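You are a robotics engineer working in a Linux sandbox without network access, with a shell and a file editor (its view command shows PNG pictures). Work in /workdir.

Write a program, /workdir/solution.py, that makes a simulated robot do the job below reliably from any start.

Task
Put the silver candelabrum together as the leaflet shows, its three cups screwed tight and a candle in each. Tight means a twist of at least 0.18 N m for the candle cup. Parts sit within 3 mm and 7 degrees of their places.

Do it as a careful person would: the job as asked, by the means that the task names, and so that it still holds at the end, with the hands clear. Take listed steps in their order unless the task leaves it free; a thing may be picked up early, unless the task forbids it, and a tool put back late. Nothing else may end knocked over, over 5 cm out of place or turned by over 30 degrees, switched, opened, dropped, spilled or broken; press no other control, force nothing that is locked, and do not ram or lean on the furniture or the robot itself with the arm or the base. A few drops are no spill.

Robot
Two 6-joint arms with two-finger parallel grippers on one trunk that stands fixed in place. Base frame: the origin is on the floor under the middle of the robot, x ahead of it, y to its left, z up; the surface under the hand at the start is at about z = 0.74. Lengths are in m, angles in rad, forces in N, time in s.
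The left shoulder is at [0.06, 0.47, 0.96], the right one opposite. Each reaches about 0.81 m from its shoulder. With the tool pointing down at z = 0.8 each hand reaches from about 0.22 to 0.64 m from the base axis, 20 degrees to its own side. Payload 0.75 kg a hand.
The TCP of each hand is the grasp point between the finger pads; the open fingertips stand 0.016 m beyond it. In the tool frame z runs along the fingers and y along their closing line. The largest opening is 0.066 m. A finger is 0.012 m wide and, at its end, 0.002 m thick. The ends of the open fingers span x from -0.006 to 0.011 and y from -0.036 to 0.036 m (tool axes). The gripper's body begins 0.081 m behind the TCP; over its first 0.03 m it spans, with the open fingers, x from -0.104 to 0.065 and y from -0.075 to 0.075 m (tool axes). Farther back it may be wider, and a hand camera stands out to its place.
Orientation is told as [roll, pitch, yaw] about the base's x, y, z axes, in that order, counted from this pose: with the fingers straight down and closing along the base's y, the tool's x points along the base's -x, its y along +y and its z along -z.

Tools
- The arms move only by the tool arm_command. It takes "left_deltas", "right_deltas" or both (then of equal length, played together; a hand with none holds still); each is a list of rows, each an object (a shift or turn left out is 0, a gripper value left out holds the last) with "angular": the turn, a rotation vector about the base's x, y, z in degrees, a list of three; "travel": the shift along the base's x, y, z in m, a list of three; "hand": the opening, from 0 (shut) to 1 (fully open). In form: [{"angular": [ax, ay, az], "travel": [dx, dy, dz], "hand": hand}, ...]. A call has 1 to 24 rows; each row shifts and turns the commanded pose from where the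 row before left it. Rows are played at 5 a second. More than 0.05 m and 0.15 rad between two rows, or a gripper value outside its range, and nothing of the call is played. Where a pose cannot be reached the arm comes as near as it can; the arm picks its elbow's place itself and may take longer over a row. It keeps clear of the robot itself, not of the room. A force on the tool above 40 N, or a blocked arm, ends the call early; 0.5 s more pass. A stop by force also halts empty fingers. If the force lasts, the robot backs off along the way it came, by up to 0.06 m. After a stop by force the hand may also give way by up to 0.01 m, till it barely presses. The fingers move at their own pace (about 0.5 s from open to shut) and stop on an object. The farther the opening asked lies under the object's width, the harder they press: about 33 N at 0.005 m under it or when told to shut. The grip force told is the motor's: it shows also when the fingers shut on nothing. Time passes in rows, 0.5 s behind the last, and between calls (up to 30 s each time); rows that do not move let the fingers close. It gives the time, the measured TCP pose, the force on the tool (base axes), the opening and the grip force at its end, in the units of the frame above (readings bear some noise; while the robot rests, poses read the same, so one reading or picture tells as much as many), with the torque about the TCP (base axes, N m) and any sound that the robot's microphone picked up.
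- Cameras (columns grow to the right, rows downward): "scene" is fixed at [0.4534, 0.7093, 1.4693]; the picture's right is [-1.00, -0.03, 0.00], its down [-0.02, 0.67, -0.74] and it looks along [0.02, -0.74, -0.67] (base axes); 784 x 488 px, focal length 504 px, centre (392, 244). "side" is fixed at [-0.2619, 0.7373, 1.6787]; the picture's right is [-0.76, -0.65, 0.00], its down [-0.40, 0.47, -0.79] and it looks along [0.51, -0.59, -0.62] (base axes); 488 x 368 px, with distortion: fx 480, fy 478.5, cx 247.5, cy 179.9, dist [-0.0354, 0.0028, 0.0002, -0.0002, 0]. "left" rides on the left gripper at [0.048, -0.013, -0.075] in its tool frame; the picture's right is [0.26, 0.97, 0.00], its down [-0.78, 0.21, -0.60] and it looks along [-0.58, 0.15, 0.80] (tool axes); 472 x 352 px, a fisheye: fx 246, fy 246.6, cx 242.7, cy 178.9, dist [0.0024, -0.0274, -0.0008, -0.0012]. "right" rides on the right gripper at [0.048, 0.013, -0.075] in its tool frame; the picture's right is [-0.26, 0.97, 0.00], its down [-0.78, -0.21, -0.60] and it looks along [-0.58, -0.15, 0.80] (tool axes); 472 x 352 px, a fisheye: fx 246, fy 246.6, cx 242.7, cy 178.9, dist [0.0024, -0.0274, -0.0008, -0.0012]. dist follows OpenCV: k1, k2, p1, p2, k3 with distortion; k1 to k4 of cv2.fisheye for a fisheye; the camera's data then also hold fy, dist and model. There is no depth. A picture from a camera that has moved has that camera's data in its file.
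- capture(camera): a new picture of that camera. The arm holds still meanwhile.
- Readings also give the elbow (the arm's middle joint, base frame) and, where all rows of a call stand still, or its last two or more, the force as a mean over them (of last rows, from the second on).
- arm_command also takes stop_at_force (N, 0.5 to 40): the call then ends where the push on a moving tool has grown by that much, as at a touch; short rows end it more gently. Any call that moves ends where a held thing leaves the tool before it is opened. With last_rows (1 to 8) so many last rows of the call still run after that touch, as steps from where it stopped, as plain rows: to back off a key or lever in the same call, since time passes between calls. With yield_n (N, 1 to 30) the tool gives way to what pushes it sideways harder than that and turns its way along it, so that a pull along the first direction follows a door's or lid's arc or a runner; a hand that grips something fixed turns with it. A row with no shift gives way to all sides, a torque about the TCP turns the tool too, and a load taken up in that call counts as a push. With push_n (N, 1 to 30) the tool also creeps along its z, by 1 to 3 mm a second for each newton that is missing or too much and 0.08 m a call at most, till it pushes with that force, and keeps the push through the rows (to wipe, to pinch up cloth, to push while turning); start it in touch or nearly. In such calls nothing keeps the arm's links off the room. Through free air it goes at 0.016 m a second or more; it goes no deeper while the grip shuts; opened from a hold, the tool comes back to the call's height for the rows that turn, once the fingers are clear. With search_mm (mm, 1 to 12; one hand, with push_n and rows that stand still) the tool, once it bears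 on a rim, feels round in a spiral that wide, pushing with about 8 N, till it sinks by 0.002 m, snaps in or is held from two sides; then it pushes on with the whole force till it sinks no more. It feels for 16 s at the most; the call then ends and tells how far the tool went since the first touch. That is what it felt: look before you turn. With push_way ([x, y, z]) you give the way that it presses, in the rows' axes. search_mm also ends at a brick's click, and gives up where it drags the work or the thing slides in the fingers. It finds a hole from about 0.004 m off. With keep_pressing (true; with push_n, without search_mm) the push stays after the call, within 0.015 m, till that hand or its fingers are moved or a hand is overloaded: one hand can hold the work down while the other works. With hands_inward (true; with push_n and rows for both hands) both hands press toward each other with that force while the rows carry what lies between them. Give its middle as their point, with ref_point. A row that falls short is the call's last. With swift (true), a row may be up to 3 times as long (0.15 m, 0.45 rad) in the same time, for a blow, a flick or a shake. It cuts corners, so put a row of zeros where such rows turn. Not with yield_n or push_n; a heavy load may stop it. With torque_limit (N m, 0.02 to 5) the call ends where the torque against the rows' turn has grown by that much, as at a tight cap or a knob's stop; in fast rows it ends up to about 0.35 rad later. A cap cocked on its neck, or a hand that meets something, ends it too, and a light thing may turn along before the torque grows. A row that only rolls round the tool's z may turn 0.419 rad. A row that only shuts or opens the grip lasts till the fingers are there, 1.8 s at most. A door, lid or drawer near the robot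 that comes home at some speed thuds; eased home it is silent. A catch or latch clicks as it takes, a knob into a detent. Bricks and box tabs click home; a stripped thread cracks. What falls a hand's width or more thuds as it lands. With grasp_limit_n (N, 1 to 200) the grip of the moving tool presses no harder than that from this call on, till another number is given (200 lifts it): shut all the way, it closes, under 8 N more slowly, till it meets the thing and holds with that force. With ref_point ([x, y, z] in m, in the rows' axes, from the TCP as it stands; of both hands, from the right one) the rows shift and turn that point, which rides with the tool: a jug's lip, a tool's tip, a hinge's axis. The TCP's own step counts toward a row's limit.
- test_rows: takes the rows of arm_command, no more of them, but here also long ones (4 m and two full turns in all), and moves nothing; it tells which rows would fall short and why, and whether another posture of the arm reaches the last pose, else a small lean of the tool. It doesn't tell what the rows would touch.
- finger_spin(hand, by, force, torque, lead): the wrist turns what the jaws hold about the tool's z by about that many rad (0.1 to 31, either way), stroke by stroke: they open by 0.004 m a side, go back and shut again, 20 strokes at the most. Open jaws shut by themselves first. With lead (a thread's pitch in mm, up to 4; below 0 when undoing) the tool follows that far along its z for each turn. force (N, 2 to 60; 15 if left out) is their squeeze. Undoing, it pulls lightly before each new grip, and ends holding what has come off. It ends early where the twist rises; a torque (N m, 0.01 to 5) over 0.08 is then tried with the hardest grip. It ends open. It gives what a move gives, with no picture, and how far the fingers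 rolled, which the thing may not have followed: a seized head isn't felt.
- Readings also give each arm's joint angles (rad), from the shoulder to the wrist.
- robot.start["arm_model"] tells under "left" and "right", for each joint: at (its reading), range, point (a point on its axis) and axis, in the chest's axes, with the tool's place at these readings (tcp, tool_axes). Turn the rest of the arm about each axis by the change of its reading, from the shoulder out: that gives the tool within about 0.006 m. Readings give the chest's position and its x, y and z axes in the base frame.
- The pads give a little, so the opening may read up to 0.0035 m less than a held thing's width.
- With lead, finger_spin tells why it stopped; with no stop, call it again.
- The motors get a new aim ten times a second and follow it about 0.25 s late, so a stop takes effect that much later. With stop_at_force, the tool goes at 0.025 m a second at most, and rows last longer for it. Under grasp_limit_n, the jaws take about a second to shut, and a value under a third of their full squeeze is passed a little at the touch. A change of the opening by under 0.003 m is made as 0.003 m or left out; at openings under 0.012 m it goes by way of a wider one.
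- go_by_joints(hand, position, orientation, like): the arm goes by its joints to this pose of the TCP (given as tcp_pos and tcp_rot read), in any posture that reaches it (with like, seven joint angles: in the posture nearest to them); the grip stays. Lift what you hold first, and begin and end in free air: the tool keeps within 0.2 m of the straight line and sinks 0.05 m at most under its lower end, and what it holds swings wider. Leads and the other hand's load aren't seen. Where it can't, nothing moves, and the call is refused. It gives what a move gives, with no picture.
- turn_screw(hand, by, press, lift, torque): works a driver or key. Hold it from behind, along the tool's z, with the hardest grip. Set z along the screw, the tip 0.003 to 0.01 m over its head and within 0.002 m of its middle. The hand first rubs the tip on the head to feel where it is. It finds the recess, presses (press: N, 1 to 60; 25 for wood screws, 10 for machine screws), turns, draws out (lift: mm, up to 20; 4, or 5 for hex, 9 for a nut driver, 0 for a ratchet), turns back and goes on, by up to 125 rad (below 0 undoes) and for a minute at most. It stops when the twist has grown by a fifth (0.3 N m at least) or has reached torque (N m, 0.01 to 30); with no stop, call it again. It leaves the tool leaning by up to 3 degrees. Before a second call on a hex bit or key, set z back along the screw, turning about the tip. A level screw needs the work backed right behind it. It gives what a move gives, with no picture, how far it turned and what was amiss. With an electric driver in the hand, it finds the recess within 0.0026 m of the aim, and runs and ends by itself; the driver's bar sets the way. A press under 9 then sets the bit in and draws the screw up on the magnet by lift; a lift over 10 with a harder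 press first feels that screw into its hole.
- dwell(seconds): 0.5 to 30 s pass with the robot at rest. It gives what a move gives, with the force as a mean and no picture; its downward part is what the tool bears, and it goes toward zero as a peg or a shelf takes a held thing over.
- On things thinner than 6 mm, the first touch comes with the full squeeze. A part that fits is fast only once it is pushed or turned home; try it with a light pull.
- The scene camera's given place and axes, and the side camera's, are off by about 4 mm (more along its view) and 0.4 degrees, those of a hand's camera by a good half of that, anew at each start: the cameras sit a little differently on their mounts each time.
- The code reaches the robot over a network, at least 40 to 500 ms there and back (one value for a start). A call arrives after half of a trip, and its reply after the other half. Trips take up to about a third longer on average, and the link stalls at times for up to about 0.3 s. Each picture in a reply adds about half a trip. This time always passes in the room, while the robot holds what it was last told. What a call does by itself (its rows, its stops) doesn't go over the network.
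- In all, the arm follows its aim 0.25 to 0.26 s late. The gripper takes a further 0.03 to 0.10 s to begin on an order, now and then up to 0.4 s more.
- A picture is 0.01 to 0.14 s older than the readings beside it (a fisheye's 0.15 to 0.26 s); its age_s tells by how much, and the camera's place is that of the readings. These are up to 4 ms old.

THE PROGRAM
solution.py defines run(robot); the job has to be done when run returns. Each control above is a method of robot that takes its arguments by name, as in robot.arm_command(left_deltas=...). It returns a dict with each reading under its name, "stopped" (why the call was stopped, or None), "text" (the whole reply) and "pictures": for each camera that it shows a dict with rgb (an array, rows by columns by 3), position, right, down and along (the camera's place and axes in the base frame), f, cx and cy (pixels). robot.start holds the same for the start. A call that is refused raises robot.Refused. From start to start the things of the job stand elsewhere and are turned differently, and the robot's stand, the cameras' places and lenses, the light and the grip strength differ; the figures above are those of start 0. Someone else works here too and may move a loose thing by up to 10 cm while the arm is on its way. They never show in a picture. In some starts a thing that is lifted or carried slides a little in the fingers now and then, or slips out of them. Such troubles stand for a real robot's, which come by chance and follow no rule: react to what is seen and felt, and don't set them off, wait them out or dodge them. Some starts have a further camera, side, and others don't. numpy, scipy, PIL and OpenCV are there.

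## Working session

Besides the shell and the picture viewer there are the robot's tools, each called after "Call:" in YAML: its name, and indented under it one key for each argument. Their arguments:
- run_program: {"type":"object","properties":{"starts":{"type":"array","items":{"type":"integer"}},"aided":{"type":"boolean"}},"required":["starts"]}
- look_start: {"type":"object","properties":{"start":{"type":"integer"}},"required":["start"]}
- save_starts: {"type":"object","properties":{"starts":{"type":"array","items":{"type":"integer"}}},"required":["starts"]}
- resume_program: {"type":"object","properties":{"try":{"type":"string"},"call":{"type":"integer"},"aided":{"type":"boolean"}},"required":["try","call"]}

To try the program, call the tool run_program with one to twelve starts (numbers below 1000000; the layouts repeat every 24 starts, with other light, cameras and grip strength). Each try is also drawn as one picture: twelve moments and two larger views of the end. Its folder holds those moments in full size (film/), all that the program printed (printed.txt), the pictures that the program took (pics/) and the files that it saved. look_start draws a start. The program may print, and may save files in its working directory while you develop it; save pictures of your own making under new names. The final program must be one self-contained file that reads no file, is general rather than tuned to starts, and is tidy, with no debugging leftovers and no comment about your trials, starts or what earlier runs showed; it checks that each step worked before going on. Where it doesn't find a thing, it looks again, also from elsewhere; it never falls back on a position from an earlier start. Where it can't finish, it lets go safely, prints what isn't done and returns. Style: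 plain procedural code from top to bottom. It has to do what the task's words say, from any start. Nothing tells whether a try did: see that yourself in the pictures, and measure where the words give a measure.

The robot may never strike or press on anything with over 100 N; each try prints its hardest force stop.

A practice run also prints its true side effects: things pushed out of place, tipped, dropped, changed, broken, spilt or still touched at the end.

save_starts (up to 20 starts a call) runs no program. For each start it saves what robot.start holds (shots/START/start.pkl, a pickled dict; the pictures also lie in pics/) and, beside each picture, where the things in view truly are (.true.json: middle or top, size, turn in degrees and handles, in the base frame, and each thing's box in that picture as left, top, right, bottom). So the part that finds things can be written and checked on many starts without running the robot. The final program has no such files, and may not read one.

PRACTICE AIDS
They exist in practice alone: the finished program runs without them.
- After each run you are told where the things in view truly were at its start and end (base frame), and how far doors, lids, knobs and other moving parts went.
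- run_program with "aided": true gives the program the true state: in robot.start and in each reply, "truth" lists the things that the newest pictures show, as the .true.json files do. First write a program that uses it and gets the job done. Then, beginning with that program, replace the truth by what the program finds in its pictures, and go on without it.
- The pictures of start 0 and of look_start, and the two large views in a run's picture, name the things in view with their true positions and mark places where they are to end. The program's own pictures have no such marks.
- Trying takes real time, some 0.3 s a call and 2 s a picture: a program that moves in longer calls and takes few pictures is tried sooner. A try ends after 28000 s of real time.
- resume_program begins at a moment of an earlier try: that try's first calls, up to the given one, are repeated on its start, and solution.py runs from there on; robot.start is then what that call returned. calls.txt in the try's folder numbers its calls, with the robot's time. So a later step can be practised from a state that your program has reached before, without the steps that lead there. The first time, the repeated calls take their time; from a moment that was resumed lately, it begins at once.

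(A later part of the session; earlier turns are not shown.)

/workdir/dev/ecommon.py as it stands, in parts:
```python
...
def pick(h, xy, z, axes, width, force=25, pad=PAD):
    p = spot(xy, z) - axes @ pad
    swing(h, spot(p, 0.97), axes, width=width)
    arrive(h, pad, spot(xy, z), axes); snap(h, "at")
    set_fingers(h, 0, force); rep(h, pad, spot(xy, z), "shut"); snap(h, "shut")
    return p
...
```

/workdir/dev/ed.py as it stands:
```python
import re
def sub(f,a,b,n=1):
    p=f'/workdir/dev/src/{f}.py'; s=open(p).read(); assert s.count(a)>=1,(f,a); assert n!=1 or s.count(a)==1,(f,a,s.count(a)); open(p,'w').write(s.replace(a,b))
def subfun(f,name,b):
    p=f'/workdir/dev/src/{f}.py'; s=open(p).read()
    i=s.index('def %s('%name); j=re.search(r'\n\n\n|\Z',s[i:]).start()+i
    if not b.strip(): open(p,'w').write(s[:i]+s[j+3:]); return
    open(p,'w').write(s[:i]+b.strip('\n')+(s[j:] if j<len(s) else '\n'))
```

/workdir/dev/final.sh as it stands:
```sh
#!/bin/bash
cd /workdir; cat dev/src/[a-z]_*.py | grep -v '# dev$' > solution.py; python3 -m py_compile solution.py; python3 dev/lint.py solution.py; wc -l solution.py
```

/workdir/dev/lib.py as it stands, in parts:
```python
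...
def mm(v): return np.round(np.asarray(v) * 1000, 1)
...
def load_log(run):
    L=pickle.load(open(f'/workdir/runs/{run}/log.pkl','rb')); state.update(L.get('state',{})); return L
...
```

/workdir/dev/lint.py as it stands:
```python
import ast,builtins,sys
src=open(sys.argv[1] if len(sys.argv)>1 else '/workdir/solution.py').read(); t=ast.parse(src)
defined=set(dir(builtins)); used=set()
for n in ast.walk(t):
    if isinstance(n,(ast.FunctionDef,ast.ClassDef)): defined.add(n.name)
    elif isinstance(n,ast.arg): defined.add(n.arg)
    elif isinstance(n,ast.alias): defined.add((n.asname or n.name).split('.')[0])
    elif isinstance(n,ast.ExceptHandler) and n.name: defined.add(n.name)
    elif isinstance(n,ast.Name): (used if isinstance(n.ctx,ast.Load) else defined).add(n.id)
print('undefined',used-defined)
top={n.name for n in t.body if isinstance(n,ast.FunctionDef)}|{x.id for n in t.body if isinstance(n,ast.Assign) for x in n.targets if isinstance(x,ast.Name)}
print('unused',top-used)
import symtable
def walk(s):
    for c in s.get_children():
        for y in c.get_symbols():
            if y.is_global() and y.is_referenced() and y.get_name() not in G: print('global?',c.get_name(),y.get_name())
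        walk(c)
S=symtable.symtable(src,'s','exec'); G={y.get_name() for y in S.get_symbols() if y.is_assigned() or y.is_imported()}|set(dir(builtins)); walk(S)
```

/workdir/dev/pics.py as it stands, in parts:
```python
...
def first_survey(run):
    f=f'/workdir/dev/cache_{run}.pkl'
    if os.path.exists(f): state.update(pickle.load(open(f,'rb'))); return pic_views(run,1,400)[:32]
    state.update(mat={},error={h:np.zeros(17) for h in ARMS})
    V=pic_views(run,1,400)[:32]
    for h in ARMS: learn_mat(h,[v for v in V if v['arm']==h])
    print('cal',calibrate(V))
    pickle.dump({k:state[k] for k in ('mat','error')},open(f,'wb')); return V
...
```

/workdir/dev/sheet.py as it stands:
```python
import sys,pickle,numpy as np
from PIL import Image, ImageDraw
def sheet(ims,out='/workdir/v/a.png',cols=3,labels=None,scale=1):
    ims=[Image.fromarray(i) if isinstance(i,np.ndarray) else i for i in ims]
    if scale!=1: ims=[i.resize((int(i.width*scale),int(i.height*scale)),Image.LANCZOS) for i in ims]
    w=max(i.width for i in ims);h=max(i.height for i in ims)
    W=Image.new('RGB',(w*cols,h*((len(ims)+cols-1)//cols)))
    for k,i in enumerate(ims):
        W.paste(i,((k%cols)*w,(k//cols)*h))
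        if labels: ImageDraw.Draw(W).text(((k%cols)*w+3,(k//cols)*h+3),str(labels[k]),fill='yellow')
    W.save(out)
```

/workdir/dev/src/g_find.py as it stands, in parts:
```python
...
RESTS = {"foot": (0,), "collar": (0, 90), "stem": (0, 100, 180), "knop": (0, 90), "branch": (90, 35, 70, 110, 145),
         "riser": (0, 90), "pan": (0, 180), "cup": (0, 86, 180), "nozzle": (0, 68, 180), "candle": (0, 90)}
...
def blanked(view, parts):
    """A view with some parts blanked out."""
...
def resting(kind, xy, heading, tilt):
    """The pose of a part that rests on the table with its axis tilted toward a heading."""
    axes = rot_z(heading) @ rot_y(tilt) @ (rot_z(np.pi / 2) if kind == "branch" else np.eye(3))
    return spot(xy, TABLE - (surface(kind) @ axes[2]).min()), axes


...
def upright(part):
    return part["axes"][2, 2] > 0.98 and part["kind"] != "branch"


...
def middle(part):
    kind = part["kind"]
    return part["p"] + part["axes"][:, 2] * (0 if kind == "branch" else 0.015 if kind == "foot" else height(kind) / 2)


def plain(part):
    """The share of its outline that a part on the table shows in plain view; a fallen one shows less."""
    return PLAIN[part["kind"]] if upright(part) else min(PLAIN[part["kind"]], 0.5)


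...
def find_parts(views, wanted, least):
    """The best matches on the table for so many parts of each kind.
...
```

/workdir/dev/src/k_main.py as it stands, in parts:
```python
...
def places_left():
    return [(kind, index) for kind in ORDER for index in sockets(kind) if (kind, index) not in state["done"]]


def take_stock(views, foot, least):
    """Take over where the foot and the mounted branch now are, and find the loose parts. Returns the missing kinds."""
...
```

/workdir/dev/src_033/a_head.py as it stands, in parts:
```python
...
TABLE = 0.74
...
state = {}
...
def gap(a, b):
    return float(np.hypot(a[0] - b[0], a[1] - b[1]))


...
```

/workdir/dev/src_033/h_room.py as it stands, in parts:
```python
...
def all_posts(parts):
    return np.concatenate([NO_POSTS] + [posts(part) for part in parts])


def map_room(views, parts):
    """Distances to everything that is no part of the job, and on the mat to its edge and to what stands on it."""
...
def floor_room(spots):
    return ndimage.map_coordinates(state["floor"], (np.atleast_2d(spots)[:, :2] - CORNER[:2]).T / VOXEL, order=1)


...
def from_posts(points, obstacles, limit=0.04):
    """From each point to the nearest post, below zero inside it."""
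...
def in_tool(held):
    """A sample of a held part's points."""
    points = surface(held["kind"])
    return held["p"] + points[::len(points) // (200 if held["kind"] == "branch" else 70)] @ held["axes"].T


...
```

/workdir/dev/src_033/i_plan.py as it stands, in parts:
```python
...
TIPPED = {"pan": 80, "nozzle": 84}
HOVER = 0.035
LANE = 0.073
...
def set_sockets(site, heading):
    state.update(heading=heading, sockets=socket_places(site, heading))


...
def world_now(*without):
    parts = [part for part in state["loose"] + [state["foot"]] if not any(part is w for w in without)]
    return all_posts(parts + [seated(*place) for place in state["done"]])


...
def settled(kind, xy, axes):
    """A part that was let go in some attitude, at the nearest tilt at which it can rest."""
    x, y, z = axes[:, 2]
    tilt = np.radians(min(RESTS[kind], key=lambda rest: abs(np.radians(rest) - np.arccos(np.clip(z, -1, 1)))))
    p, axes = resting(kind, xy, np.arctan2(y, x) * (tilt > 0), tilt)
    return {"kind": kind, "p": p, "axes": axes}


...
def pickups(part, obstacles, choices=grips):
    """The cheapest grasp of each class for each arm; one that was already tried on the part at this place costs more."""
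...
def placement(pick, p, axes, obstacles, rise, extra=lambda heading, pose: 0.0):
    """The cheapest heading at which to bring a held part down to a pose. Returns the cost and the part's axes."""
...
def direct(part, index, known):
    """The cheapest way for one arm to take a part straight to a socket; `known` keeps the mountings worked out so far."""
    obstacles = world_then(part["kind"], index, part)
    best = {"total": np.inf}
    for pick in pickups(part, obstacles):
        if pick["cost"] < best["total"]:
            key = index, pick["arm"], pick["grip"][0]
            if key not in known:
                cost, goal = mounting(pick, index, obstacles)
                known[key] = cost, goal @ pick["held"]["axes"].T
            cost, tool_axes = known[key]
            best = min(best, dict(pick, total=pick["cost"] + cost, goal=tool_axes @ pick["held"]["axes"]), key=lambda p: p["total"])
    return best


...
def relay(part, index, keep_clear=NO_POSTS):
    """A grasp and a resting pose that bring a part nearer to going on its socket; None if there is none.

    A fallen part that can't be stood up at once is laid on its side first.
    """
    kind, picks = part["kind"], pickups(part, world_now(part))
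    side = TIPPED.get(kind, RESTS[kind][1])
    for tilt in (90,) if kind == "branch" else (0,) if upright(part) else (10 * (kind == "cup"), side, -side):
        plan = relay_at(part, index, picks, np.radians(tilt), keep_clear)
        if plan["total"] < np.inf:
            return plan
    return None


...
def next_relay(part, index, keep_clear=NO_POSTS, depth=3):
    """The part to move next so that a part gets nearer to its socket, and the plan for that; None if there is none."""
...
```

Call:
resume_program:
  try: "035_start131"
  call: 507

```text
start 131: the program ran to its end; ended at 1291 s after 159 calls; force stops 0; side effects: none; picture: runs/037_start131/film.png
truly, at the start (base frame, m): candelabrum foot middle [0.386, -0.041, 0.822], turned 109.0 degrees; reel collar middle [0.364, 0.205, 0.748], turned -127.0 degrees; fluted stem middle [0.542, 0.066, 0.764], turned 166.0 degrees; gilt knop middle [0.323, 0.092, 0.749], turned -177.0 degrees; silver branch middle [0.542, 0.268, 0.753], turned -122.0 degrees; plain riser middle [0.34, 0.353, 0.753], turned -155.0 degrees; drip pan middle [0.51, -0.23, 0.745], turned 57.0 degrees; gilt nozzle middle [0.309, -0.423, 0.751], turned -127.0 degrees; red candle middle [0.715, -0.336, 0.779], turned -65.0 degrees; drip pan middle [0.306, -0.342, 0.745], turned 10.0 degrees; gilt nozzle middle [0.515, -0.329, 0.751], turned -6.0 degrees; red candle middle [0.525, -0.489, 0.779], turned -115.0 degrees; drip pan middle [0.331, -0.54, 0.745], turned 48.0 degrees; gilt nozzle middle [0.418, -0.22, 0.751], turned -156.0 degrees; red candle middle [0.636, -0.223, 0.779], turned -13.0 degrees; candle cup middle [0.518, -0.142, 0.758], turned -179.0 degrees
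truly, at the end (base frame, m): candelabrum foot middle [0.364, -0.077, 0.822], turned 110.0 degrees; reel collar middle [0.364, -0.076, 0.774], turned -65.0 degrees; fluted stem middle [0.364, -0.077, 0.806], turned 121.0 degrees; gilt knop middle [0.364, -0.077, 0.839], turned -117.0 degrees; silver branch middle [0.364, -0.077, 0.856], turned 146.0 degrees; plain riser middle [0.364, -0.077, 0.879], turned 64.0 degrees; drip pan middle [0.281, -0.02, 0.875], turned -18.0 degrees; gilt nozzle middle [0.309, -0.423, 0.751], turned -127.0 degrees; red candle middle [0.715, -0.336, 0.779], turned -65.0 degrees; drip pan middle [0.364, -0.077, 0.897], turned -65.0 degrees; gilt nozzle middle [0.515, -0.329, 0.751], turned -6.0 degrees; red candle middle [0.525, -0.489, 0.779], turned -115.0 degrees; drip pan middle [0.447, -0.134, 0.875], turned -89.0 degrees; gilt nozzle middle [0.418, -0.22, 0.751], turned -156.0 degrees; red candle middle [0.636, -0.223, 0.779], turned -13.0 degrees; candle cup middle [0.44, -0.401, 0.758], turned -1.0 degrees
```

```bash
cd /workdir; grep -v "found\|calibrate\|CKPT" runs/037_start131/out.txt | cut -c1-250 | head -40; echo ======; grep -v "found\|calibrate\|CKPT" runs/036_start123/out.txt | cut -c1-250 | head -120
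```

```text
1099.8   70    pans [0.49 0.29 0.15]
1099.8   70 TILTS [('cup', [473.7, -555.4], 0.07, 0.52)]
1099.8   70 take cup [ 456.3 -560.   755.4] right ('lying', 60) 1.0
1133.7   72    there [0.7 1.5 0. ] 0.5
1138.8   75    down [ 0.1 -0.2 -0.3]
1140.6   76    gripped 0.0319 27.0
1142.9   77 set down cup [ 430. -560.  742.]
1147.8   79    hold [1.8 0.1 0.1] 3.5 0.39
1152.5   82    down [-0.2  0.6 -0.8]
1157.2   85 TILTS []
1290.5  159    pans [0.51 0.29 0.13]
1290.5  159 TILTS []
1290.5  159 END 8 set() cpu 53
======
 133.2   76 take knop [327.    8.2 739.7] left ('tips', 45) 4.4
 170.9   79    there [-0.4 -0.5 -0.1] 0.67
 175.5   82    down [ 0.5 -0.4  0.3]
 176.7   83    gripped 0.032 32.9
 178.7   84 set down knop [450.  270.  756.2]
 186.0   87    hold [-0.3  0.1 -0. ] 0.3 0.41
 191.4   91    down [ 1.4 -0.   0.1]
 196.2   94 take nozzle [438.8 -80.4 739.4] right ('full', 35) 0.3
 223.0   98    there [ 0.7  0.1 -0.2] 0.73
 230.9  105    down [-0.9  1.7 -0. ]
 232.1  106    gripped 0.0376 33.3
 234.2  107 set down nozzle [ 450.  -480.   760.2]
 238.4  109    hold [-1.  -0.  -0.3] 0.2 0.42
 244.4  114    down [-0.3  0.2 -1.8]
 248.5  117 take cup [ 583.9 -275.7  739.9] right ('full', 45) 0.9
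 283.7  119    there [-0.  -0.1 -0.1] 0.76
 288.3  122    down [-0.3  0.5  0.9]
 289.5  123    gripped 0.0322 32.2
 291.6  124 set down cup [ 420.  -560.   755.4]
 298.6  127    hold [ 0.9  0.1 -0.1] 1.3 0.31
 302.9  130    down [ 0.   0.3 -0.8]
 307.2  133 TILTS [('branch', [587.7, 220.7], 0.02, 0.4), ('knop', [455.2, 277.7], 0.0, 0), ('nozzle', [457.0, -472.7], 0.37, 0), ('cup', [419.6, -578.4], 0.07, 0)]
 431.1  204 TILTS [('cup', [408.0, -581.0], 0.07, 0.48), ('knop', [453.5, 279.8], 0.0, 0.53), ('branch', [587.6, 220.6], -0.02, 0.41)]
 431.1  204 take cup [ 408.  -563.   755.4] right ('lying', -45) 0.5
 466.0  206    there [-1.6  1.9  0. ] 0.38
 470.6  209    down [ 0.7 -0.3  0.9]
 472.4  210    gripped 0.0317 33.1
 474.4  211 set down cup [ 380. -240.  742.]
 480.9  214    hold [-0.   0.4  0.4] -0.3 0.58
 485.3  217    down [ 0.2 -0.7 -0.5]
 489.8  220 take knop [458.  287.6 756.2] left ('lying', -110) 0.2
 505.1  223    there [ 0. -1.  0.] 0.57
 511.4  228    down [-0.7  0.3  1.4]
 512.7  229    gripped 0.0322 33.4
 514.7  230 set down knop [520.  420.  756.2]
 517.0  232    hold [0.6 0.  0.5] -0.4 0.34
 521.4  235    down [ 0.4 -0.5  0.8]
 525.7  238 take knop [519.8 420.2 756.2] left ('lying', -110) 0.1
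 533.7  240    there [0. 0. 0.] 0.56
 539.1  244    down [ 0.5  0.  -0.8]
 540.3  245    gripped 0.0322 33.1
 542.4  246 set down knop [520.  420.  756.2]
 543.6  248    hold [0.3 0.  0.3] -0.2 0.32
 548.3  251    down [-0.3 -0.9  0. ]
 552.8  254 take knop [520.7 419.5 756.2] left ('lying', 60) 0.2
 567.3  257    there [1. 1. 0.] 0.57
 574.2  263    down [-0.1 -0.6  1.1]
 575.5  264    gripped 0.0322 32.3
 577.5  265 set down knop [450.  270.  756.2]
 584.7  268    hold [ 0.1 -0.   0.4] -0.1 0.37
 589.1  271    down [-0.8 -0.7  0.3]
 593.5  274 take knop [448.5 270.7 756.2] left ('lying', 60) 0.1
 601.8  276    there [-1.  1.  0.] 0.57
 608.0  281    down [ 0.5  0.6 -0.1]
 609.2  282    gripped 0.0322 33.2
 611.2  283 set down knop [450.  270.  756.2]
 612.5  285    hold [ 0.8 -0.   0.6] -0.2 0.38
 616.9  288    down [ 1.4 -0.6  0.3]
 622.0  291 take knop [451.6 269.1 756.2] left ('lying', 65) 0.2
 630.0  293    there [0. 0. 0.] 0.56
 634.6  296    down [-0.6  0.5 -0.2]
 635.9  297    gripped 0.0322 33.3
 637.9  298 set down knop [450.  270.  756.2]
 639.1  300    hold [-0.1 -0.   0.5] 0.1 0.37
 643.6  303    down [ 0.8  0.4 -0.6]
 648.7  306 take knop [451.  270.4 756.2] left ('lying', 70) 0.2
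 656.6  308    there [0. 0. 0.] 0.57
 661.2  311    down [-0.5 -0.5  0.5]
 663.0  312    gripped 0.0322 32.9
 665.0  313 set down knop [450.  270.  756.2]
 666.2  315    hold [ 0.2 -0.   0.7] -0.2 0.4
 670.9  318    down [-0.9 -0.3  0. ]
 675.4  321 take knop [450.5 269.  756.2] left ('lying', -55) 0.2
 689.7  324    there [0.3 1.4 0. ] 0.51
 694.0  327    down [ 0.6 -0.   0.3]
 695.3  328    gripped 0.0326 32.8
 697.4  329 set down knop [450.  270.  756.2]
 698.6  331    hold [ 0.1 -0.1  0.1] 0.1 0.33
 703.2  334    down [-0.9  0.1 -0.3]
 708.3  337 take knop [449.5 269.5 756.2] left ('lying', -60) 0.2
 716.1  339    there [ 0.7 -1.4  0. ] 0.49
 721.6  343    down [-0.7 -0.1  0.2]
 723.4  344    gripped 0.0322 33.1
 725.4  345 set down knop [450.  270.  756.2]
 726.7  347    hold [ 1.3  0.  -0.4] 3.4 0.35
 731.3  350    down [ 0.3 -0.2 -0.3]
 736.5  353 take knop [450.1 269.7 756.2] left ('lying', -65) 0.2
 744.5  355    there [-1. -3.  0.] 0.52
 749.7  359    down [ 0.  -0.6  0.1]
 750.9  360    gripped 0.0322 32.9
 753.0  361 set down knop [450.  270.  756.2]
 754.2  363    hold [ 0.6  0.1 -0. ] 0.1 0.45
 758.7  366    down [ 0.4  0.6 -0.4]
 763.9  369 take knop [450.2 270.  756.2] left ('lying', 75) 0.2
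 778.4  372    there [-1. -1.  0.] 0.57
 783.8  376    down [-0.2 -0.5 -1.4]
 785.5  377    gripped 0.0322 33.1
 787.6  378 set down knop [450.  270.  756.2]
 788.8  380    hold [0.4 0.  0.7] -0.3 0.33
 793.2  383    down [ 0.2 -0.6 -0.1]
 798.4  386 take knop [449.5 269.6 756.2] left ('lying', -70) 0.2
 812.6  389    there [0.3 1.4 0. ] 0.54
 817.9  393    down [-0.   0.2  0.4]
 819.1  394    gripped 0.0326 33.0
 821.1  395 set down knop [450.  270.  756.2]
 822.4  397    hold [ 0.3 -0.1  0.1] -0.0 0.44
 827.0  400    down [-0.5 -0.7  0.2]
 831.3  403 take knop [448.8 270.  756.2] left ('lying', -75) 0.2
 839.1  405    there [0.3 0.4 0. ] 0.51
 843.5  408    down [-0.3  0.4 -0.9]
 845.2  409    gripped 0.0328 32.8
 847.3  410 set down knop [450.  270.  756.2]
 848.5  412    hold [-0.3  0.  -0.3] 0.0 0.37
 853.2  415    down [ 0.5 -0.7 -0.5]
 858.6  418 take knop [450.1 269.5 756.2] left ('lying', 50) 0.7
 870.6  421    there [ 1.4 -1.7  0. ] 0.58
 878.0  427    down [ 0.5 -0.1 -0.5]
 879.3  428    gripped 0.0322 33.0
 881.3  429 set down knop [450. 270. 740.]
 889.1  432    hold [0.1 0.1 0.4] 0.3 0.39
```

```bash
cd /workdir && python3 - <<'E'
exec(open('/workdir/dev/ed.py').read())
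sub('i_plan','''    best = {"total": np.inf}
    for arm in {pick["arm"] for pick in picks}:''','''    best, rest = {"total": np.inf}, resting(kind, (0, 0), 0.0, tilt)[1]
    picks = [pick for pick in picks if rest[2] @ pick["held"]["axes"][2] < -0.3]
    for arm in {pick["arm"] for pick in picks}:''')
E
cat > /tmp/t6.py <<'E'
exec(open('/workdir/dev/lib.py').read())
import time,sys
L=load_log('036_start123'); rng=np.random.default_rng(int(sys.argv[1]))
state.update(tried=[],done=[],busy='right'); set_sockets(np.array([0.38,-0.06,TABLE]),-0.8); state['foot']['p']=state['sockets'][0]
base=list(state['loose'])
cases=[(k,t) for k in ('collar','stem','knop','riser','cup','nozzle','candle','pan') for t in RESTS[k][1:]]
for kind,tilt in cases[int(sys.argv[1])::2]:
  for rep in range(2):
    rest=[p for p in base if p is not next(q for q in base if q['kind']==kind)]
    while True:
        xy=rng.uniform([0.3,-0.5],[0.62,0.5]); p,axes=resting(kind,xy,rng.uniform(0,6.28),np.radians(tilt)); part=dict(kind=kind,p=p,axes=axes)
        if from_posts(in_tool(part),all_posts(rest+[state['foot']])).min()>0.01 and floor_room(in_tool(part)).min()>0.01: break
    state['loose']=rest+[part]; steps=[]; t=time.time()
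    for _ in range(5):
        if upright(part): break
        m=next_relay(part,0)
        if m is None: steps.append(None); break
        new=settled(m[0]['kind'],*m[1]['rest']); steps.append((m[0]['kind'][:3],m[1]['arm'][0],m[1]['grip'][0][1],round(float(new['axes'][2,2]),1))); m[0].update(new)
    print(kind,tilt,mm(xy).round(),steps,'%.0fs'%(time.time()-t),flush=True)
E
(timeout 280 python3 /tmp/t6.py 0 > /tmp/o0 2>&1 & timeout 280 python3 /tmp/t6.py 1 > /tmp/o1 2>&1; wait); cat /tmp/o0 /tmp/o1
```

```text
collar 90 [494. 230.] [('col', 'l', -40, 1.0)] 6s
collar 90 [ 574. -466.] [('col', 'r', -40, 1.0)] 4s
stem 180 [356. 363.] [('ste', 'l', -125, -0.2), ('ste', 'l', -115, -0.2), ('ste', 'l', -115, -0.2), ('ste', 'l', -115, -0.2), ('ste', 'l', -115, -0.2)] 77s
stem 180 [ 497. -116.] [('ste', 'r', -130, -0.2), ('ste', 'r', -90, -0.2), ('ste', 'r', -75, -0.2), ('ste', 'r', -75, -0.2), ('ste', 'r', -75, -0.2)] 37s
riser 90 [ 520. -111.] [('ris', 'r', 55, 1.0)] 4s
riser 90 [531.  25.] [('ris', 'l', 50, 1.0)] 5s
cup 180 [456. 390.] [('cup', 'l', -130, 0.1), ('cup', 'l', -45, 1.0)] 18s
cup 180 [414.  72.] [('cup', 'l', -130, 0.1), ('cup', 'l', -45, 1.0)] 19s
nozzle 180 [ 490. -162.] [('noz', 'r', 145, 0.4), ('noz', 'r', -30, 1.0)] 9s
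nozzle 180 [ 585. -273.] [('noz', 'r', 140, 0.4), ('noz', 'r', -30, 1.0)] 9s
pan 180 [377. 376.] [('pan', 'l', 145, 1.0)] 2s
pan 180 [ 555. -269.] [('pan', 'r', 145, 1.0)] 2s
stem 100 [464. 450.] [('ste', 'l', 100, -0.2), ('ste', 'l', -115, -0.2), ('ste', 'l', -115, -0.2), ('ste', 'l', -115, -0.2), ('ste', 'l', -115, -0.2)] 83s
stem 100 [565. -91.] [('ste', 'r', 75, -0.2), ('ste', 'r', -75, -0.2), ('ste', 'r', -75, -0.2), ('ste', 'r', -75, -0.2), ('ste', 'r', -75, -0.2)] 37s
knop 90 [406. 288.] [('kno', 'l', 50, 1.0)] 6s
knop 90 [ 445. -366.] [('kno', 'r', 50, 1.0)] 3s
cup 86 [ 365. -238.] [('cup', 'r', 60, 1.0)] 3s
cup 86 [ 465. -384.] [('cup', 'r', 60, 1.0)] 5s
nozzle 68 [463.  11.] [('noz', 'r', -25, 1.0)] 6s
nozzle 68 [ 552. -308.] [('noz', 'r', -35, 1.0)] 5s
candle 90 [576. 376.] [('can', 'l', 65, 1.0)] 4s
candle 90 [ 388. -493.] [('can', 'r', 60, 1.0)] 3s
```

```bash
cd /workdir && cat > /tmp/t7.py <<'E'
exec(open('/workdir/dev/lib.py').read())
L=load_log('036_start123')
state.update(tried=[],done=[],busy='right'); set_sockets(np.array([0.38,-0.06,TABLE]),-0.8); state['foot']['p']=state['sockets'][0]
rest=[p for p in state['loose'] if p['kind']!='stem']
for h in (0,1.5,3.1,4.7):
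    p,axes=resting('stem',(0.46,0.38),h,np.radians(100)); part=dict(kind='stem',p=p,axes=axes); state['loose']=rest+[part]
    picks=[k for k in pickups(part,world_now(part)) if abs(k['grip'][0][1])<=70]
    p0,a0=resting('stem',(0.48,0.4),0,0)
    print(h,mm(p),[(k['grip'][0][1],round(k['cost'],1),mm(k['held']['p']).round().tolist(),round(placement(k,p0,a0,world_now(part),k['rise'])[0],1)) for k in picks if k['grip'][0][1]>0])
E
python3 /tmp/t7.py
```

```text
0 [460.  380.  762.2] [(70, np.float64(0.4), [21.0, 0.0, 12.0], inf), (65, np.float64(0.6), [20.0, 0.0, 14.0], inf), (60, np.float64(1.4), [20.0, 0.0, 16.0], inf)]
1.5 [460.  380.  762.2] [(70, np.float64(2.9), [21.0, 0.0, 16.0], inf)]
3.1 [460.  380.  762.2] [(70, np.float64(1.5), [21.0, -0.0, 16.0], inf), (65, np.float64(1.7), [20.0, 0.0, 18.0], inf), (60, np.float64(4.5), [20.0, -0.0, 16.0], inf)]
4.7 [460.  380.  762.2] [(70, np.float64(0.2), [21.0, -0.0, 12.0], inf), (65, np.float64(0.3), [20.0, -0.0, 14.0], inf), (60, np.float64(0.6), [20.0, -0.0, 16.0], inf)]
```

```bash
cd /workdir && python3 - <<'E'
exec(open('/workdir/dev/ed.py').read())
sub('i_plan','''(10 * (kind == "cup"), side, -side)''','''(RIGHTED.get(kind, 0), side, -side)''')
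sub('i_plan','''HOVER = 0.035''','''# Parts that right themselves when they are stood up short by this tilt.
RIGHTED = {"cup": 10, "stem": 15}
HOVER = 0.035''')
E
sed -i "s/^cases=.*/cases=[('stem',100),('stem',100),('stem',100),('stem',180)]/" /tmp/t6.py; sed -i 's/for _ in range(5)/for _ in range(4)/' /tmp/t6.py
(timeout 200 python3 /tmp/t6.py 0 > /tmp/o0 2>&1 & timeout 200 python3 /tmp/t6.py 1 > /tmp/o1 2>&1; wait); cat /tmp/o0 /tmp/o1
```

```text
stem 100 [494. 230.] [('ste', 'l', -55, 1.0)] 4s
stem 100 [ 574. -466.] [('ste', 'r', -55, 1.0)] 4s
stem 100 [ 497. -116.] [('ste', 'r', 115, -0.2), ('ste', 'r', -55, 1.0)] 11s
stem 100 [ 520. -111.] [('ste', 'r', 115, -0.2), ('ste', 'r', -55, 1.0)] 9s
stem 100 [464. 450.] [('ste', 'l', 70, 1.0)] 4s
stem 100 [565. -91.] [('ste', 'r', -50, 1.0)] 4s
stem 180 [406. 288.] [('ste', 'l', 140, -0.2), ('ste', 'l', -55, 1.0)] 15s
stem 180 [ 445. -366.] [('ste', 'r', -125, -0.2), ('ste', 'r', -50, 1.0)] 6s
```

```bash
cd /workdir && cat > /tmp/t8.py <<'E'
exec(open('/workdir/dev/pics.py').read())
import time,sys,io,contextlib
for run in sys.argv[1:]:
    with contextlib.redirect_stdout(io.StringIO()):
        V0=first_survey(run)
        state.pop('floor',0); state.pop('heading',0)
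        state.update(done=[],unsure=None,tried=[],corrected=[],doubted=[],busy='right',tight=set())
        foot=find_parts(V0,{'foot':1},0.7)[0]; miss=take_stock(V0,foot,0.7); map_room(V0,state['loose']+[state['foot']])
    real=list(state['loose']); t=time.time()
    print(run,miss,'floor at parts >= %.3f'%min(floor_room(middle(p))[0] for p in real),'merit-share',{p['kind']:round(p['merit']-p['share'],2) for p in real if p['kind'] in('branch','pan','stem')})
    wanted=Counter(k for k,_ in places_left())+Counter(['collar','stem','knop','riser','pan','cup','nozzle','candle'])
    found=find_parts([blanked(v,[state['foot']]) for v in V0],wanted,0.45)
    for p in found:
        if not any(q['kind']==p['kind'] and gap(q['p'],p['p'])<0.003 for q in real):
            print('   extra',p['kind'],mm(middle(p)).round(),'z %.1f share %.2f merit %.2f shown %.2f floor %.3f'%(p['axes'][2,2],p['share'],p['merit'],min(p['share'],p['merit']-0.2)/plain(p),floor_room(middle(p))[0]))
    print('   kept',sum(any(q['kind']==p['kind'] and gap(q['p'],p['p'])<0.003 for q in found) for p in real),'of',len(real),'%.0fs'%(time.time()-t),flush=True)
E
(timeout 400 python3 /tmp/t8.py 035_start131 > /tmp/o0 2>&1 & timeout 400 python3 /tmp/t8.py 035_start127 > /tmp/o1 2>&1; wait); cat /tmp/o0 /tmp/o1
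```

```text
035_start131 [] floor at parts >= 0.041 merit-share {'stem': np.float32(0.47), 'pan': np.float32(0.5), 'branch': np.float32(0.37)}
   extra stem [331. 634. 764.] z 1.0 share 0.27 merit 0.50 shown 0.47 floor 0.014
   kept 17 of 17 232s
035_start127 [] floor at parts >= 0.022 merit-share {'stem': np.float32(0.47), 'pan': np.float32(0.48), 'branch': np.float32(0.39)}
   extra riser [ 368. -644.  753.] z 1.0 share 0.35 merit 0.70 shown 0.45 floor 0.007
   extra stem [ 522. -626.  758.] z -0.2 share 0.25 merit 0.49 shown 0.50 floor 0.006
   kept 17 of 17 251s
```

```bash
cd /workdir && bash dev/final.sh && cp solution.py dev/clean_038.py && cp -r dev/src dev/src_038 && diff dev/clean_033.py solution.py | grep -c '^[<>]' && grep -n "note(\|checkpoint\|# dev" solution.py | head
```

```text
undefined set()
unused {'run'}
2265 solution.py
135
```

Call:
run_program:
  starts: [151,155,133,136,138,139]

```text
start 151: the program ran to its end; ended at 2003 s after 1086 calls; force stops 0; side effects: none; picture: runs/038_start151/film.png
truly, at the start (base frame, m): candelabrum foot middle [0.406, 0.159, 0.822], turned -179.0 degrees; reel collar middle [0.361, 0.273, 0.748], turned -110.0 degrees; fluted stem middle [0.428, 0.372, 0.764], turned -80.0 degrees; gilt knop middle [0.51, 0.411, 0.749], turned -110.0 degrees; silver branch middle [0.668, 0.282, 0.753], turned -84.0 degrees; plain riser middle [0.559, 0.132, 0.753], turned -104.0 degrees; drip pan middle [0.354, -0.292, 0.745], turned -93.0 degrees; gilt nozzle middle [0.684, -0.314, 0.751], turned -114.0 degrees; red candle middle [0.471, -0.23, 0.779], turned -36.0 degrees; drip pan middle [0.302, -0.147, 0.745], turned -90.0 degrees; gilt nozzle middle [0.633, -0.049, 0.751], turned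 121.0 degrees; red candle middle [0.54, -0.105, 0.779], turned -160.0 degrees; drip pan middle [0.458, -0.085, 0.745], turned -5.0 degrees; gilt nozzle middle [0.387, -0.197, 0.751], turned -177.0 degrees; red candle middle [0.522, -0.219, 0.779], turned 125.0 degrees; candle cup middle [0.533, -0.041, 0.758], turned -116.0 degrees
truly, at the end (base frame, m): candelabrum foot middle [0.355, -0.073, 0.822], turned 49.0 degrees; reel collar middle [0.355, -0.073, 0.774], turned -74.0 degrees; fluted stem middle [0.355, -0.072, 0.806], turned 4.0 degrees; gilt knop middle [0.355, -0.072, 0.839], turned 119.0 degrees; silver branch middle [0.356, -0.073, 0.856], turned 133.0 degrees; plain riser middle [0.356, -0.073, 0.879], turned 113.0 degrees; drip pan middle [0.424, -0.146, 0.875], turned 32.0 degrees; gilt nozzle middle [0.287, 0.0, 0.903], turned -145.0 degrees; red candle middle [0.356, -0.073, 0.946], turned -36.0 degrees; drip pan middle [0.288, 0.0, 0.875], turned 168.0 degrees; gilt nozzle middle [0.424, -0.147, 0.903], turned -164.0 degrees; red candle middle [0.424, -0.147, 0.924], turned 94.0 degrees; drip pan middle [0.356, -0.073, 0.897], turned 89.0 degrees; gilt nozzle middle [0.356, -0.073, 0.925], turned 92.0 degrees; red candle middle [0.287, 0.0, 0.924], turned 95.0 degrees; candle cup middle [0.288, 0.0, 0.89], turned 68.0 degrees
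Starting over: the collar isn't where it was
Mounted: collar on socket 0
Mounted: stem on socket 0
Mounted: knop on socket 0
Mounted: branch on socket 0
Mounted: riser on socket 0
Mounted: pan on socket 0
Mounted: pan on socket 1
Mounted: pan on socket 2
Tight: cup on socket 0, twist read 0.30 N m
Mounted: cup on socket 0
Tight: cup on socket 1, twist read 0.31 N m
Mounted: cup on socket 1
Tight: cup on socket 2, twist read 0.39 N m
Mounted: cup on socket 2
Mounted: nozzle on socket 0
Mounted: nozzle on socket 1
Mounted: nozzle on socket 2
Mounted: candle on socket 0
Mounted: candle on socket 1
Mounted: candle on socket 2

start 155: the program ran to its end; ended at 1521 s after 872 calls; force stops 0; side effects: none; picture: runs/038_start155/film.png
truly, at the start (base frame, m): candelabrum foot middle [0.386, -0.041, 0.822], turned 109.0 degrees; reel collar middle [0.364, 0.205, 0.748], turned -127.0 degrees; fluted stem middle [0.542, 0.066, 0.764], turned 166.0 degrees; gilt knop middle [0.323, 0.092, 0.749], turned -177.0 degrees; silver branch middle [0.542, 0.268, 0.753], turned -122.0 degrees; plain riser middle [0.34, 0.353, 0.753], turned -155.0 degrees; drip pan middle [0.51, -0.23, 0.745], turned 57.0 degrees; gilt nozzle middle [0.309, -0.423, 0.751], turned -127.0 degrees; red candle middle [0.715, -0.336, 0.779], turned -65.0 degrees; drip pan middle [0.306, -0.342, 0.745], turned 10.0 degrees; gilt nozzle middle [0.515, -0.329, 0.751], turned -6.0 degrees; red candle middle [0.525, -0.489, 0.779], turned -115.0 degrees; drip pan middle [0.331, -0.54, 0.745], turned 48.0 degrees; gilt nozzle middle [0.418, -0.22, 0.751], turned -156.0 degrees; red candle middle [0.636, -0.223, 0.779], turned -13.0 degrees; candle cup middle [0.518, -0.142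, 0.758], turned -179.0 degrees
truly, at the end (base frame, m): candelabrum foot middle [0.361, -0.08, 0.822], turned 106.0 degrees; reel collar middle [0.362, -0.08, 0.774], turned -24.0 degrees; fluted stem middle [0.361, -0.08, 0.806], turned 116.0 degrees; gilt knop middle [0.361, -0.08, 0.839], turned -119.0 degrees; silver branch middle [0.362, -0.08, 0.856], turned 140.0 degrees; plain riser middle [0.362, -0.08, 0.879], turned 59.0 degrees; drip pan middle [0.286, -0.016, 0.875], turned 84.0 degrees; gilt nozzle middle [0.285, -0.016, 0.903], turned 160.0 degrees; red candle middle [0.361, -0.081, 0.946], turned -80.0 degrees; drip pan middle [0.361, -0.08, 0.897], turned -69.0 degrees; gilt nozzle middle [0.439, -0.143, 0.903], turned -50.0 degrees; red candle middle [0.439, -0.144, 0.924], turned 169.0 degrees; drip pan middle [0.438, -0.145, 0.875], turned -62.0 degrees; gilt nozzle middle [0.361, -0.08, 0.925], turned 174.0 degrees; red candle middle [0.285, -0.016, 0.924], turned -54.0 degrees; candle cup middle [0.438, -0.144, 0.89], turned -100.0 degrees
Mounted: collar on socket 0
Mounted: stem on socket 0
Mounted: knop on socket 0
Mounted: branch on socket 0
Mounted: riser on socket 0
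Mounted: pan on socket 0
Mounted: pan on socket 1
Mounted: pan on socket 2
Tight: cup on socket 0, twist read 0.32 N m
Mounted: cup on socket 0
Tight: cup on socket 1, twist read 0.49 N m
Mounted: cup on socket 1
Tight: cup on socket 2, twist read 0.32 N m
Mounted: cup on socket 2
Mounted: nozzle on socket 0
Mounted: nozzle on socket 1
Mounted: nozzle on socket 2
Mounted: candle on socket 0
Mounted: candle on socket 1
Mounted: candle on socket 2

start 133: the program ran to its end; ended at 1543 s after 847 calls; force stops 0; side effects: none; picture: runs/038_start133/film.png
truly, at the start (base frame, m): candelabrum foot middle [0.368, -0.098, 0.822], turned 94.0 degrees; reel collar middle [0.306, 0.209, 0.748], turned -35.0 degrees; fluted stem middle [0.627, 0.128, 0.764], turned -30.0 degrees; gilt knop middle [0.513, 0.345, 0.749], turned -151.0 degrees; silver branch middle [0.423, 0.055, 0.753], turned 143.0 degrees; plain riser middle [0.432, 0.388, 0.753], turned -97.0 degrees; drip pan middle [0.494, -0.492, 0.745], turned -137.0 degrees; gilt nozzle middle [0.621, 0.03, 0.751], turned 103.0 degrees; red candle middle [0.516, -0.131, 0.779], turned -109.0 degrees; drip pan middle [0.459, -0.223, 0.745], turned -145.0 degrees; gilt nozzle middle [0.395, -0.44, 0.751], turned 130.0 degrees; red candle middle [0.639, -0.124, 0.779], turned 21.0 degrees; drip pan middle [0.367, -0.334, 0.745], turned -150.0 degrees; gilt nozzle middle [0.649, -0.4, 0.751], turned 88.0 degrees; red candle middle [0.718, -0.418, 0.779], turned 18.0 degrees; candle cup middle [0.336, -0.221, 0.758], turned -94.0 degrees
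truly, at the end (base frame, m): candelabrum foot middle [0.369, -0.096, 0.822], turned 86.0 degrees; reel collar middle [0.368, -0.096, 0.774], turned 59.0 degrees; fluted stem middle [0.369, -0.096, 0.806], turned -98.0 degrees; gilt knop middle [0.369, -0.096, 0.839], turned -115.0 degrees; silver branch middle [0.369, -0.096, 0.856], turned 152.0 degrees; plain riser middle [0.369, -0.096, 0.879], turned 91.0 degrees; drip pan middle [0.281, -0.049, 0.875], turned -12.0 degrees; gilt nozzle middle [0.281, -0.049, 0.903], turned 120.0 degrees; red candle middle [0.281, -0.048, 0.924], turned 132.0 degrees; drip pan middle [0.457, -0.143, 0.875], turned -51.0 degrees; gilt nozzle middle [0.368, -0.097, 0.925], turned 82.0 degrees; red candle middle [0.457, -0.144, 0.924], turned 81.0 degrees; drip pan middle [0.369, -0.096, 0.897], turned 49.0 degrees; gilt nozzle middle [0.457, -0.144, 0.903], turned -178.0 degrees; red candle middle [0.368, -0.097, 0.946], turned 138.0 degrees; candle cup middle [0.457, -0.143, 0.89], turned 5.0 degrees
Mounted: collar on socket 0
Mounted: stem on socket 0
Mounted: knop on socket 0
Mounted: branch on socket 0
Mounted: riser on socket 0
Mounted: pan on socket 0
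Mounted: pan on socket 1
Mounted: pan on socket 2
Tight: cup on socket 0, twist read 0.32 N m
Mounted: cup on socket 0
Tight: cup on socket 1, twist read 0.33 N m
Mounted: cup on socket 1
Tight: cup on socket 2, twist read 0.39 N m
Mounted: cup on socket 2
Mounted: nozzle on socket 0
Mounted: nozzle on socket 1
Mounted: nozzle on socket 2
Mounted: candle on socket 0
Mounted: candle on socket 1
Mounted: candle on socket 2

start 136: the program ran to its end; ended at 1838 s after 1015 calls; force stops 0; side effects: none; picture: runs/038_start136/film.png
truly, at the start (base frame, m): candelabrum foot middle [0.45, -0.038, 0.822], turned 167.0 degrees; reel collar middle [0.313, 0.063, 0.748], turned -165.0 degrees; fluted stem middle [0.576, -0.032, 0.764], turned 92.0 degrees; gilt knop middle [0.445, 0.211, 0.749], turned 58.0 degrees; silver branch middle [0.624, 0.322, 0.753], turned 119.0 degrees; plain riser middle [0.381, 0.079, 0.753], turned 9.0 degrees; drip pan middle [0.378, -0.4, 0.745], turned 131.0 degrees; gilt nozzle middle [0.551, 0.112, 0.751], turned -165.0 degrees; red candle middle [0.488, -0.346, 0.779], turned -92.0 degrees; drip pan middle [0.321, -0.251, 0.745], turned -84.0 degrees; gilt nozzle middle [0.326, -0.045, 0.751], turned 44.0 degrees; red candle middle [0.328, -0.501, 0.779], turned 74.0 degrees; drip pan middle [0.491, -0.46, 0.745], turned -88.0 degrees; gilt nozzle middle [0.671, -0.329, 0.751], turned 32.0 degrees; red candle middle [0.521, -0.239, 0.779], turned -165.0 degrees; candle cup middle [0.418, -0.159, 0.758], turned -59.0 degrees
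truly, at the end (base frame, m): candelabrum foot middle [0.355, -0.089, 0.822], turned 163.0 degrees; reel collar middle [0.355, -0.088, 0.774], turned 101.0 degrees; fluted stem middle [0.356, -0.088, 0.806], turned 179.0 degrees; gilt knop middle [0.355, -0.088, 0.839], turned -74.0 degrees; silver branch middle [0.355, -0.088, 0.856], turned 107.0 degrees; plain riser middle [0.355, -0.088, 0.879], turned 50.0 degrees; drip pan middle [0.326, 0.007, 0.875], turned -35.0 degrees; gilt nozzle middle [0.327, 0.007, 0.903], turned 164.0 degrees; red candle middle [0.356, -0.088, 0.946], turned -153.0 degrees; drip pan middle [0.385, -0.184, 0.875], turned -23.0 degrees; gilt nozzle middle [0.384, -0.184, 0.903], turned -171.0 degrees; red candle middle [0.327, 0.007, 0.924], turned -122.0 degrees; drip pan middle [0.355, -0.088, 0.897], turned -136.0 degrees; gilt nozzle middle [0.355, -0.088, 0.925], turned 32.0 degrees; red candle middle [0.384, -0.185, 0.924], turned -151.0 degrees; candle cup middle [0.385, -0.184, 0.89], turned 122.0 degrees
Starting over: stopped in row 4 (right hand): the held thing left the tool; the commanded pose is now the measured one
Starting over: the fingers didn't get the cup
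Mounted: collar on socket 0
Mounted: stem on socket 0
Mounted: knop on socket 0
Mounted: branch on socket 0
Mounted: riser on socket 0
Mounted: pan on socket 0
Mounted: pan on socket 1
Mounted: pan on socket 2
Tight: cup on socket 0, twist read 0.34 N m
Mounted: cup on socket 0
Tight: cup on socket 1, twist read 0.47 N m
Mounted: cup on socket 1
Tight: cup on socket 2, twist read 0.32 N m
Mounted: cup on socket 2
Mounted: nozzle on socket 0
Mounted: nozzle on socket 1
Mounted: nozzle on socket 2
Mounted: candle on socket 0
Mounted: candle on socket 1
Mounted: candle on socket 2

start 138: the program ran to its end; ended at 6718 s after 3289 calls; force stops 0; side effects: cand branch on the floor; picture: runs/038_start138/film.png
truly, at the start (base frame, m): candelabrum foot middle [0.493, 0.007, 0.822], turned -84.0 degrees; reel collar middle [0.468, 0.171, 0.748], turned -151.0 degrees; fluted stem middle [0.375, -0.084, 0.764], turned 39.0 degrees; gilt knop middle [0.429, 0.292, 0.749], turned 173.0 degrees; silver branch middle [0.586, 0.315, 0.753], turned 128.0 degrees; plain riser middle [0.427, 0.237, 0.753], turned -2.0 degrees; drip pan middle [0.608, -0.043, 0.745], turned -2.0 degrees; gilt nozzle middle [0.325, -0.387, 0.751], turned -96.0 degrees; red candle middle [0.555, 0.148, 0.779], turned -102.0 degrees; drip pan middle [0.463, -0.118, 0.745], turned 180.0 degrees; gilt nozzle middle [0.625, -0.115, 0.751], turned -108.0 degrees; red candle middle [0.367, -0.234, 0.779], turned -17.0 degrees; drip pan middle [0.54, -0.426, 0.745], turned -107.0 degrees; gilt nozzle middle [0.533, -0.131, 0.751], turned -47.0 degrees; red candle middle [0.67, -0.278, 0.779], turned 61.0 degrees; candle cup middle [0.388, -0.289, 0.758], turned 36.0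 degrees
truly, at the end (base frame, m): candelabrum foot middle [0.376, -0.073, 0.822], turned -48.0 degrees; reel collar middle [0.375, -0.073, 0.774], turned 134.0 degrees; fluted stem middle [0.375, -0.073, 0.806], turned -90.0 degrees; gilt knop middle [0.376, -0.073, 0.839], turned -77.0 degrees; silver branch middle [0.233, -0.144, 0.037], turned -1.0 degrees; plain riser middle [0.427, 0.237, 0.753], turned -2.0 degrees; drip pan middle [0.608, -0.043, 0.745], turned -2.0 degrees; gilt nozzle middle [0.325, -0.387, 0.751], turned -96.0 degrees; red candle middle [0.555, 0.148, 0.779], turned -102.0 degrees; drip pan middle [0.445, -0.367, 0.745], turned -30.0 degrees; gilt nozzle middle [0.625, -0.115, 0.751], turned -108.0 degrees; red candle middle [0.348, -0.3, 0.75], turned -19.0 degrees; drip pan middle [0.54, -0.426, 0.745], turned -107.0 degrees; gilt nozzle middle [0.533, -0.131, 0.751], turned -47.0 degrees; red candle middle [0.67, -0.278, 0.779], turned 61.0 degrees; candle cup middle [0.388, -0.289, 0.758], turned 36.0 degrees
Mounted: collar on socket 0
Mounted: stem on socket 0
Mounted: knop on socket 0
Starting over: the fingers cover the branch's bore
Starting over: stopped in row 5 (left hand): the held thing left the tool; the commanded pose is now the measured one
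Starting over: a branch is missing or out of reach
Starting over: a branch is missing or out of reach
Starting over: a branch is missing or out of reach
Starting over: a branch is missing or out of reach
Starting over: a branch is missing or out of reach
Starting over: a branch is missing or out of reach
Starting over: a branch is missing or out of reach
Starting over: a branch is missing or out of reach
Starting over: a branch is missing or out of reach
Starting over: a branch is missing or out of reach
Starting over: a branch is missing or out of reach
Starting over: a branch is missing or out of reach
Starting over: a branch is missing or out of reach
Starting over: a branch is missing or out of reach
Not mounted: ['branch', 'riser', 'pan', 'pan', 'pan', 'cup', 'cup', 'cup', 'nozzle', 'nozzle', 'nozzle', 'candle', 'candle', 'candle'] - cups not tight: 3

start 139: the program ran to its end; ended at 1874 s after 966 calls; force stops 0; side effects: none; picture: runs/038_start139/film.png
truly, at the start (base frame, m): candelabrum foot middle [0.515, 0.038, 0.822], turned 170.0 degrees; reel collar middle [0.241, 0.067, 0.748], turned 137.0 degrees; fluted stem middle [0.368, -0.037, 0.764], turned -164.0 degrees; gilt knop middle [0.231, 0.171, 0.749], turned 58.0 degrees; silver branch middle [0.356, 0.328, 0.753], turned 38.0 degrees; plain riser middle [0.368, 0.058, 0.753], turned 32.0 degrees; drip pan middle [0.228, -0.388, 0.745], turned -120.0 degrees; gilt nozzle middle [0.272, -0.208, 0.751], turned 80.0 degrees; red candle middle [0.35, -0.118, 0.779], turned 29.0 degrees; drip pan middle [0.218, -0.301, 0.745], turned -93.0 degrees; gilt nozzle middle [0.379, -0.333, 0.751], turned -107.0 degrees; red candle middle [0.243, -0.143, 0.779], turned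 -151.0 degrees; drip pan middle [0.359, -0.499, 0.745], turned -170.0 degrees; gilt nozzle middle [0.547, -0.414, 0.751], turned 61.0 degrees; red candle middle [0.338, -0.254, 0.779], turned 40.0 degrees; candle cup middle [0.562, -0.263, 0.758], turned -174.0 degrees
truly, at the end (base frame, m): candelabrum foot middle [0.358, -0.07, 0.822], turned -161.0 degrees; reel collar middle [0.359, -0.07, 0.774], turned -114.0 degrees; fluted stem middle [0.359, -0.071, 0.806], turned -102.0 degrees; gilt knop middle [0.359, -0.071, 0.839], turned -175.0 degrees; silver branch middle [0.358, -0.07, 0.856], turned 94.0 degrees; plain riser middle [0.358, -0.07, 0.879], turned 99.0 degrees; drip pan middle [0.352, 0.03, 0.875], turned 96.0 degrees; gilt nozzle middle [0.366, -0.169, 0.903], turned -114.0 degrees; red candle middle [0.367, -0.169, 0.924], turned -120.0 degrees; drip pan middle [0.365, -0.169, 0.875], turned -164.0 degrees; gilt nozzle middle [0.35, 0.03, 0.903], turned 167.0 degrees; red candle middle [0.358, -0.069, 0.946], turned 88.0 degrees; drip pan middle [0.358, -0.07, 0.897], turned -14.0 degrees; gilt nozzle middle [0.358, -0.069, 0.925], turned 31.0 degrees; red candle middle [0.35, 0.031, 0.924], turned -80.0 degrees; candle cup middle [0.358, -0.07, 0.912], turned -29.0 degrees
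Mounted: collar on socket 0
Mounted: stem on socket 0
Mounted: knop on socket 0
Mounted: branch on socket 0
Mounted: riser on socket 0
Mounted: pan on socket 0
Mounted: pan on socket 1
Mounted: pan on socket 2
Tight: cup on socket 0, twist read 0.30 N m
Mounted: cup on socket 0
Tight: cup on socket 1, twist read 0.45 N m
Mounted: cup on socket 1
Tight: cup on socket 2, twist read 0.43 N m
Mounted: cup on socket 2
Mounted: nozzle on socket 0
Mounted: nozzle on socket 1
Mounted: nozzle on socket 2
Mounted: candle on socket 0
Mounted: candle on socket 1
Mounted: candle on socket 2
```

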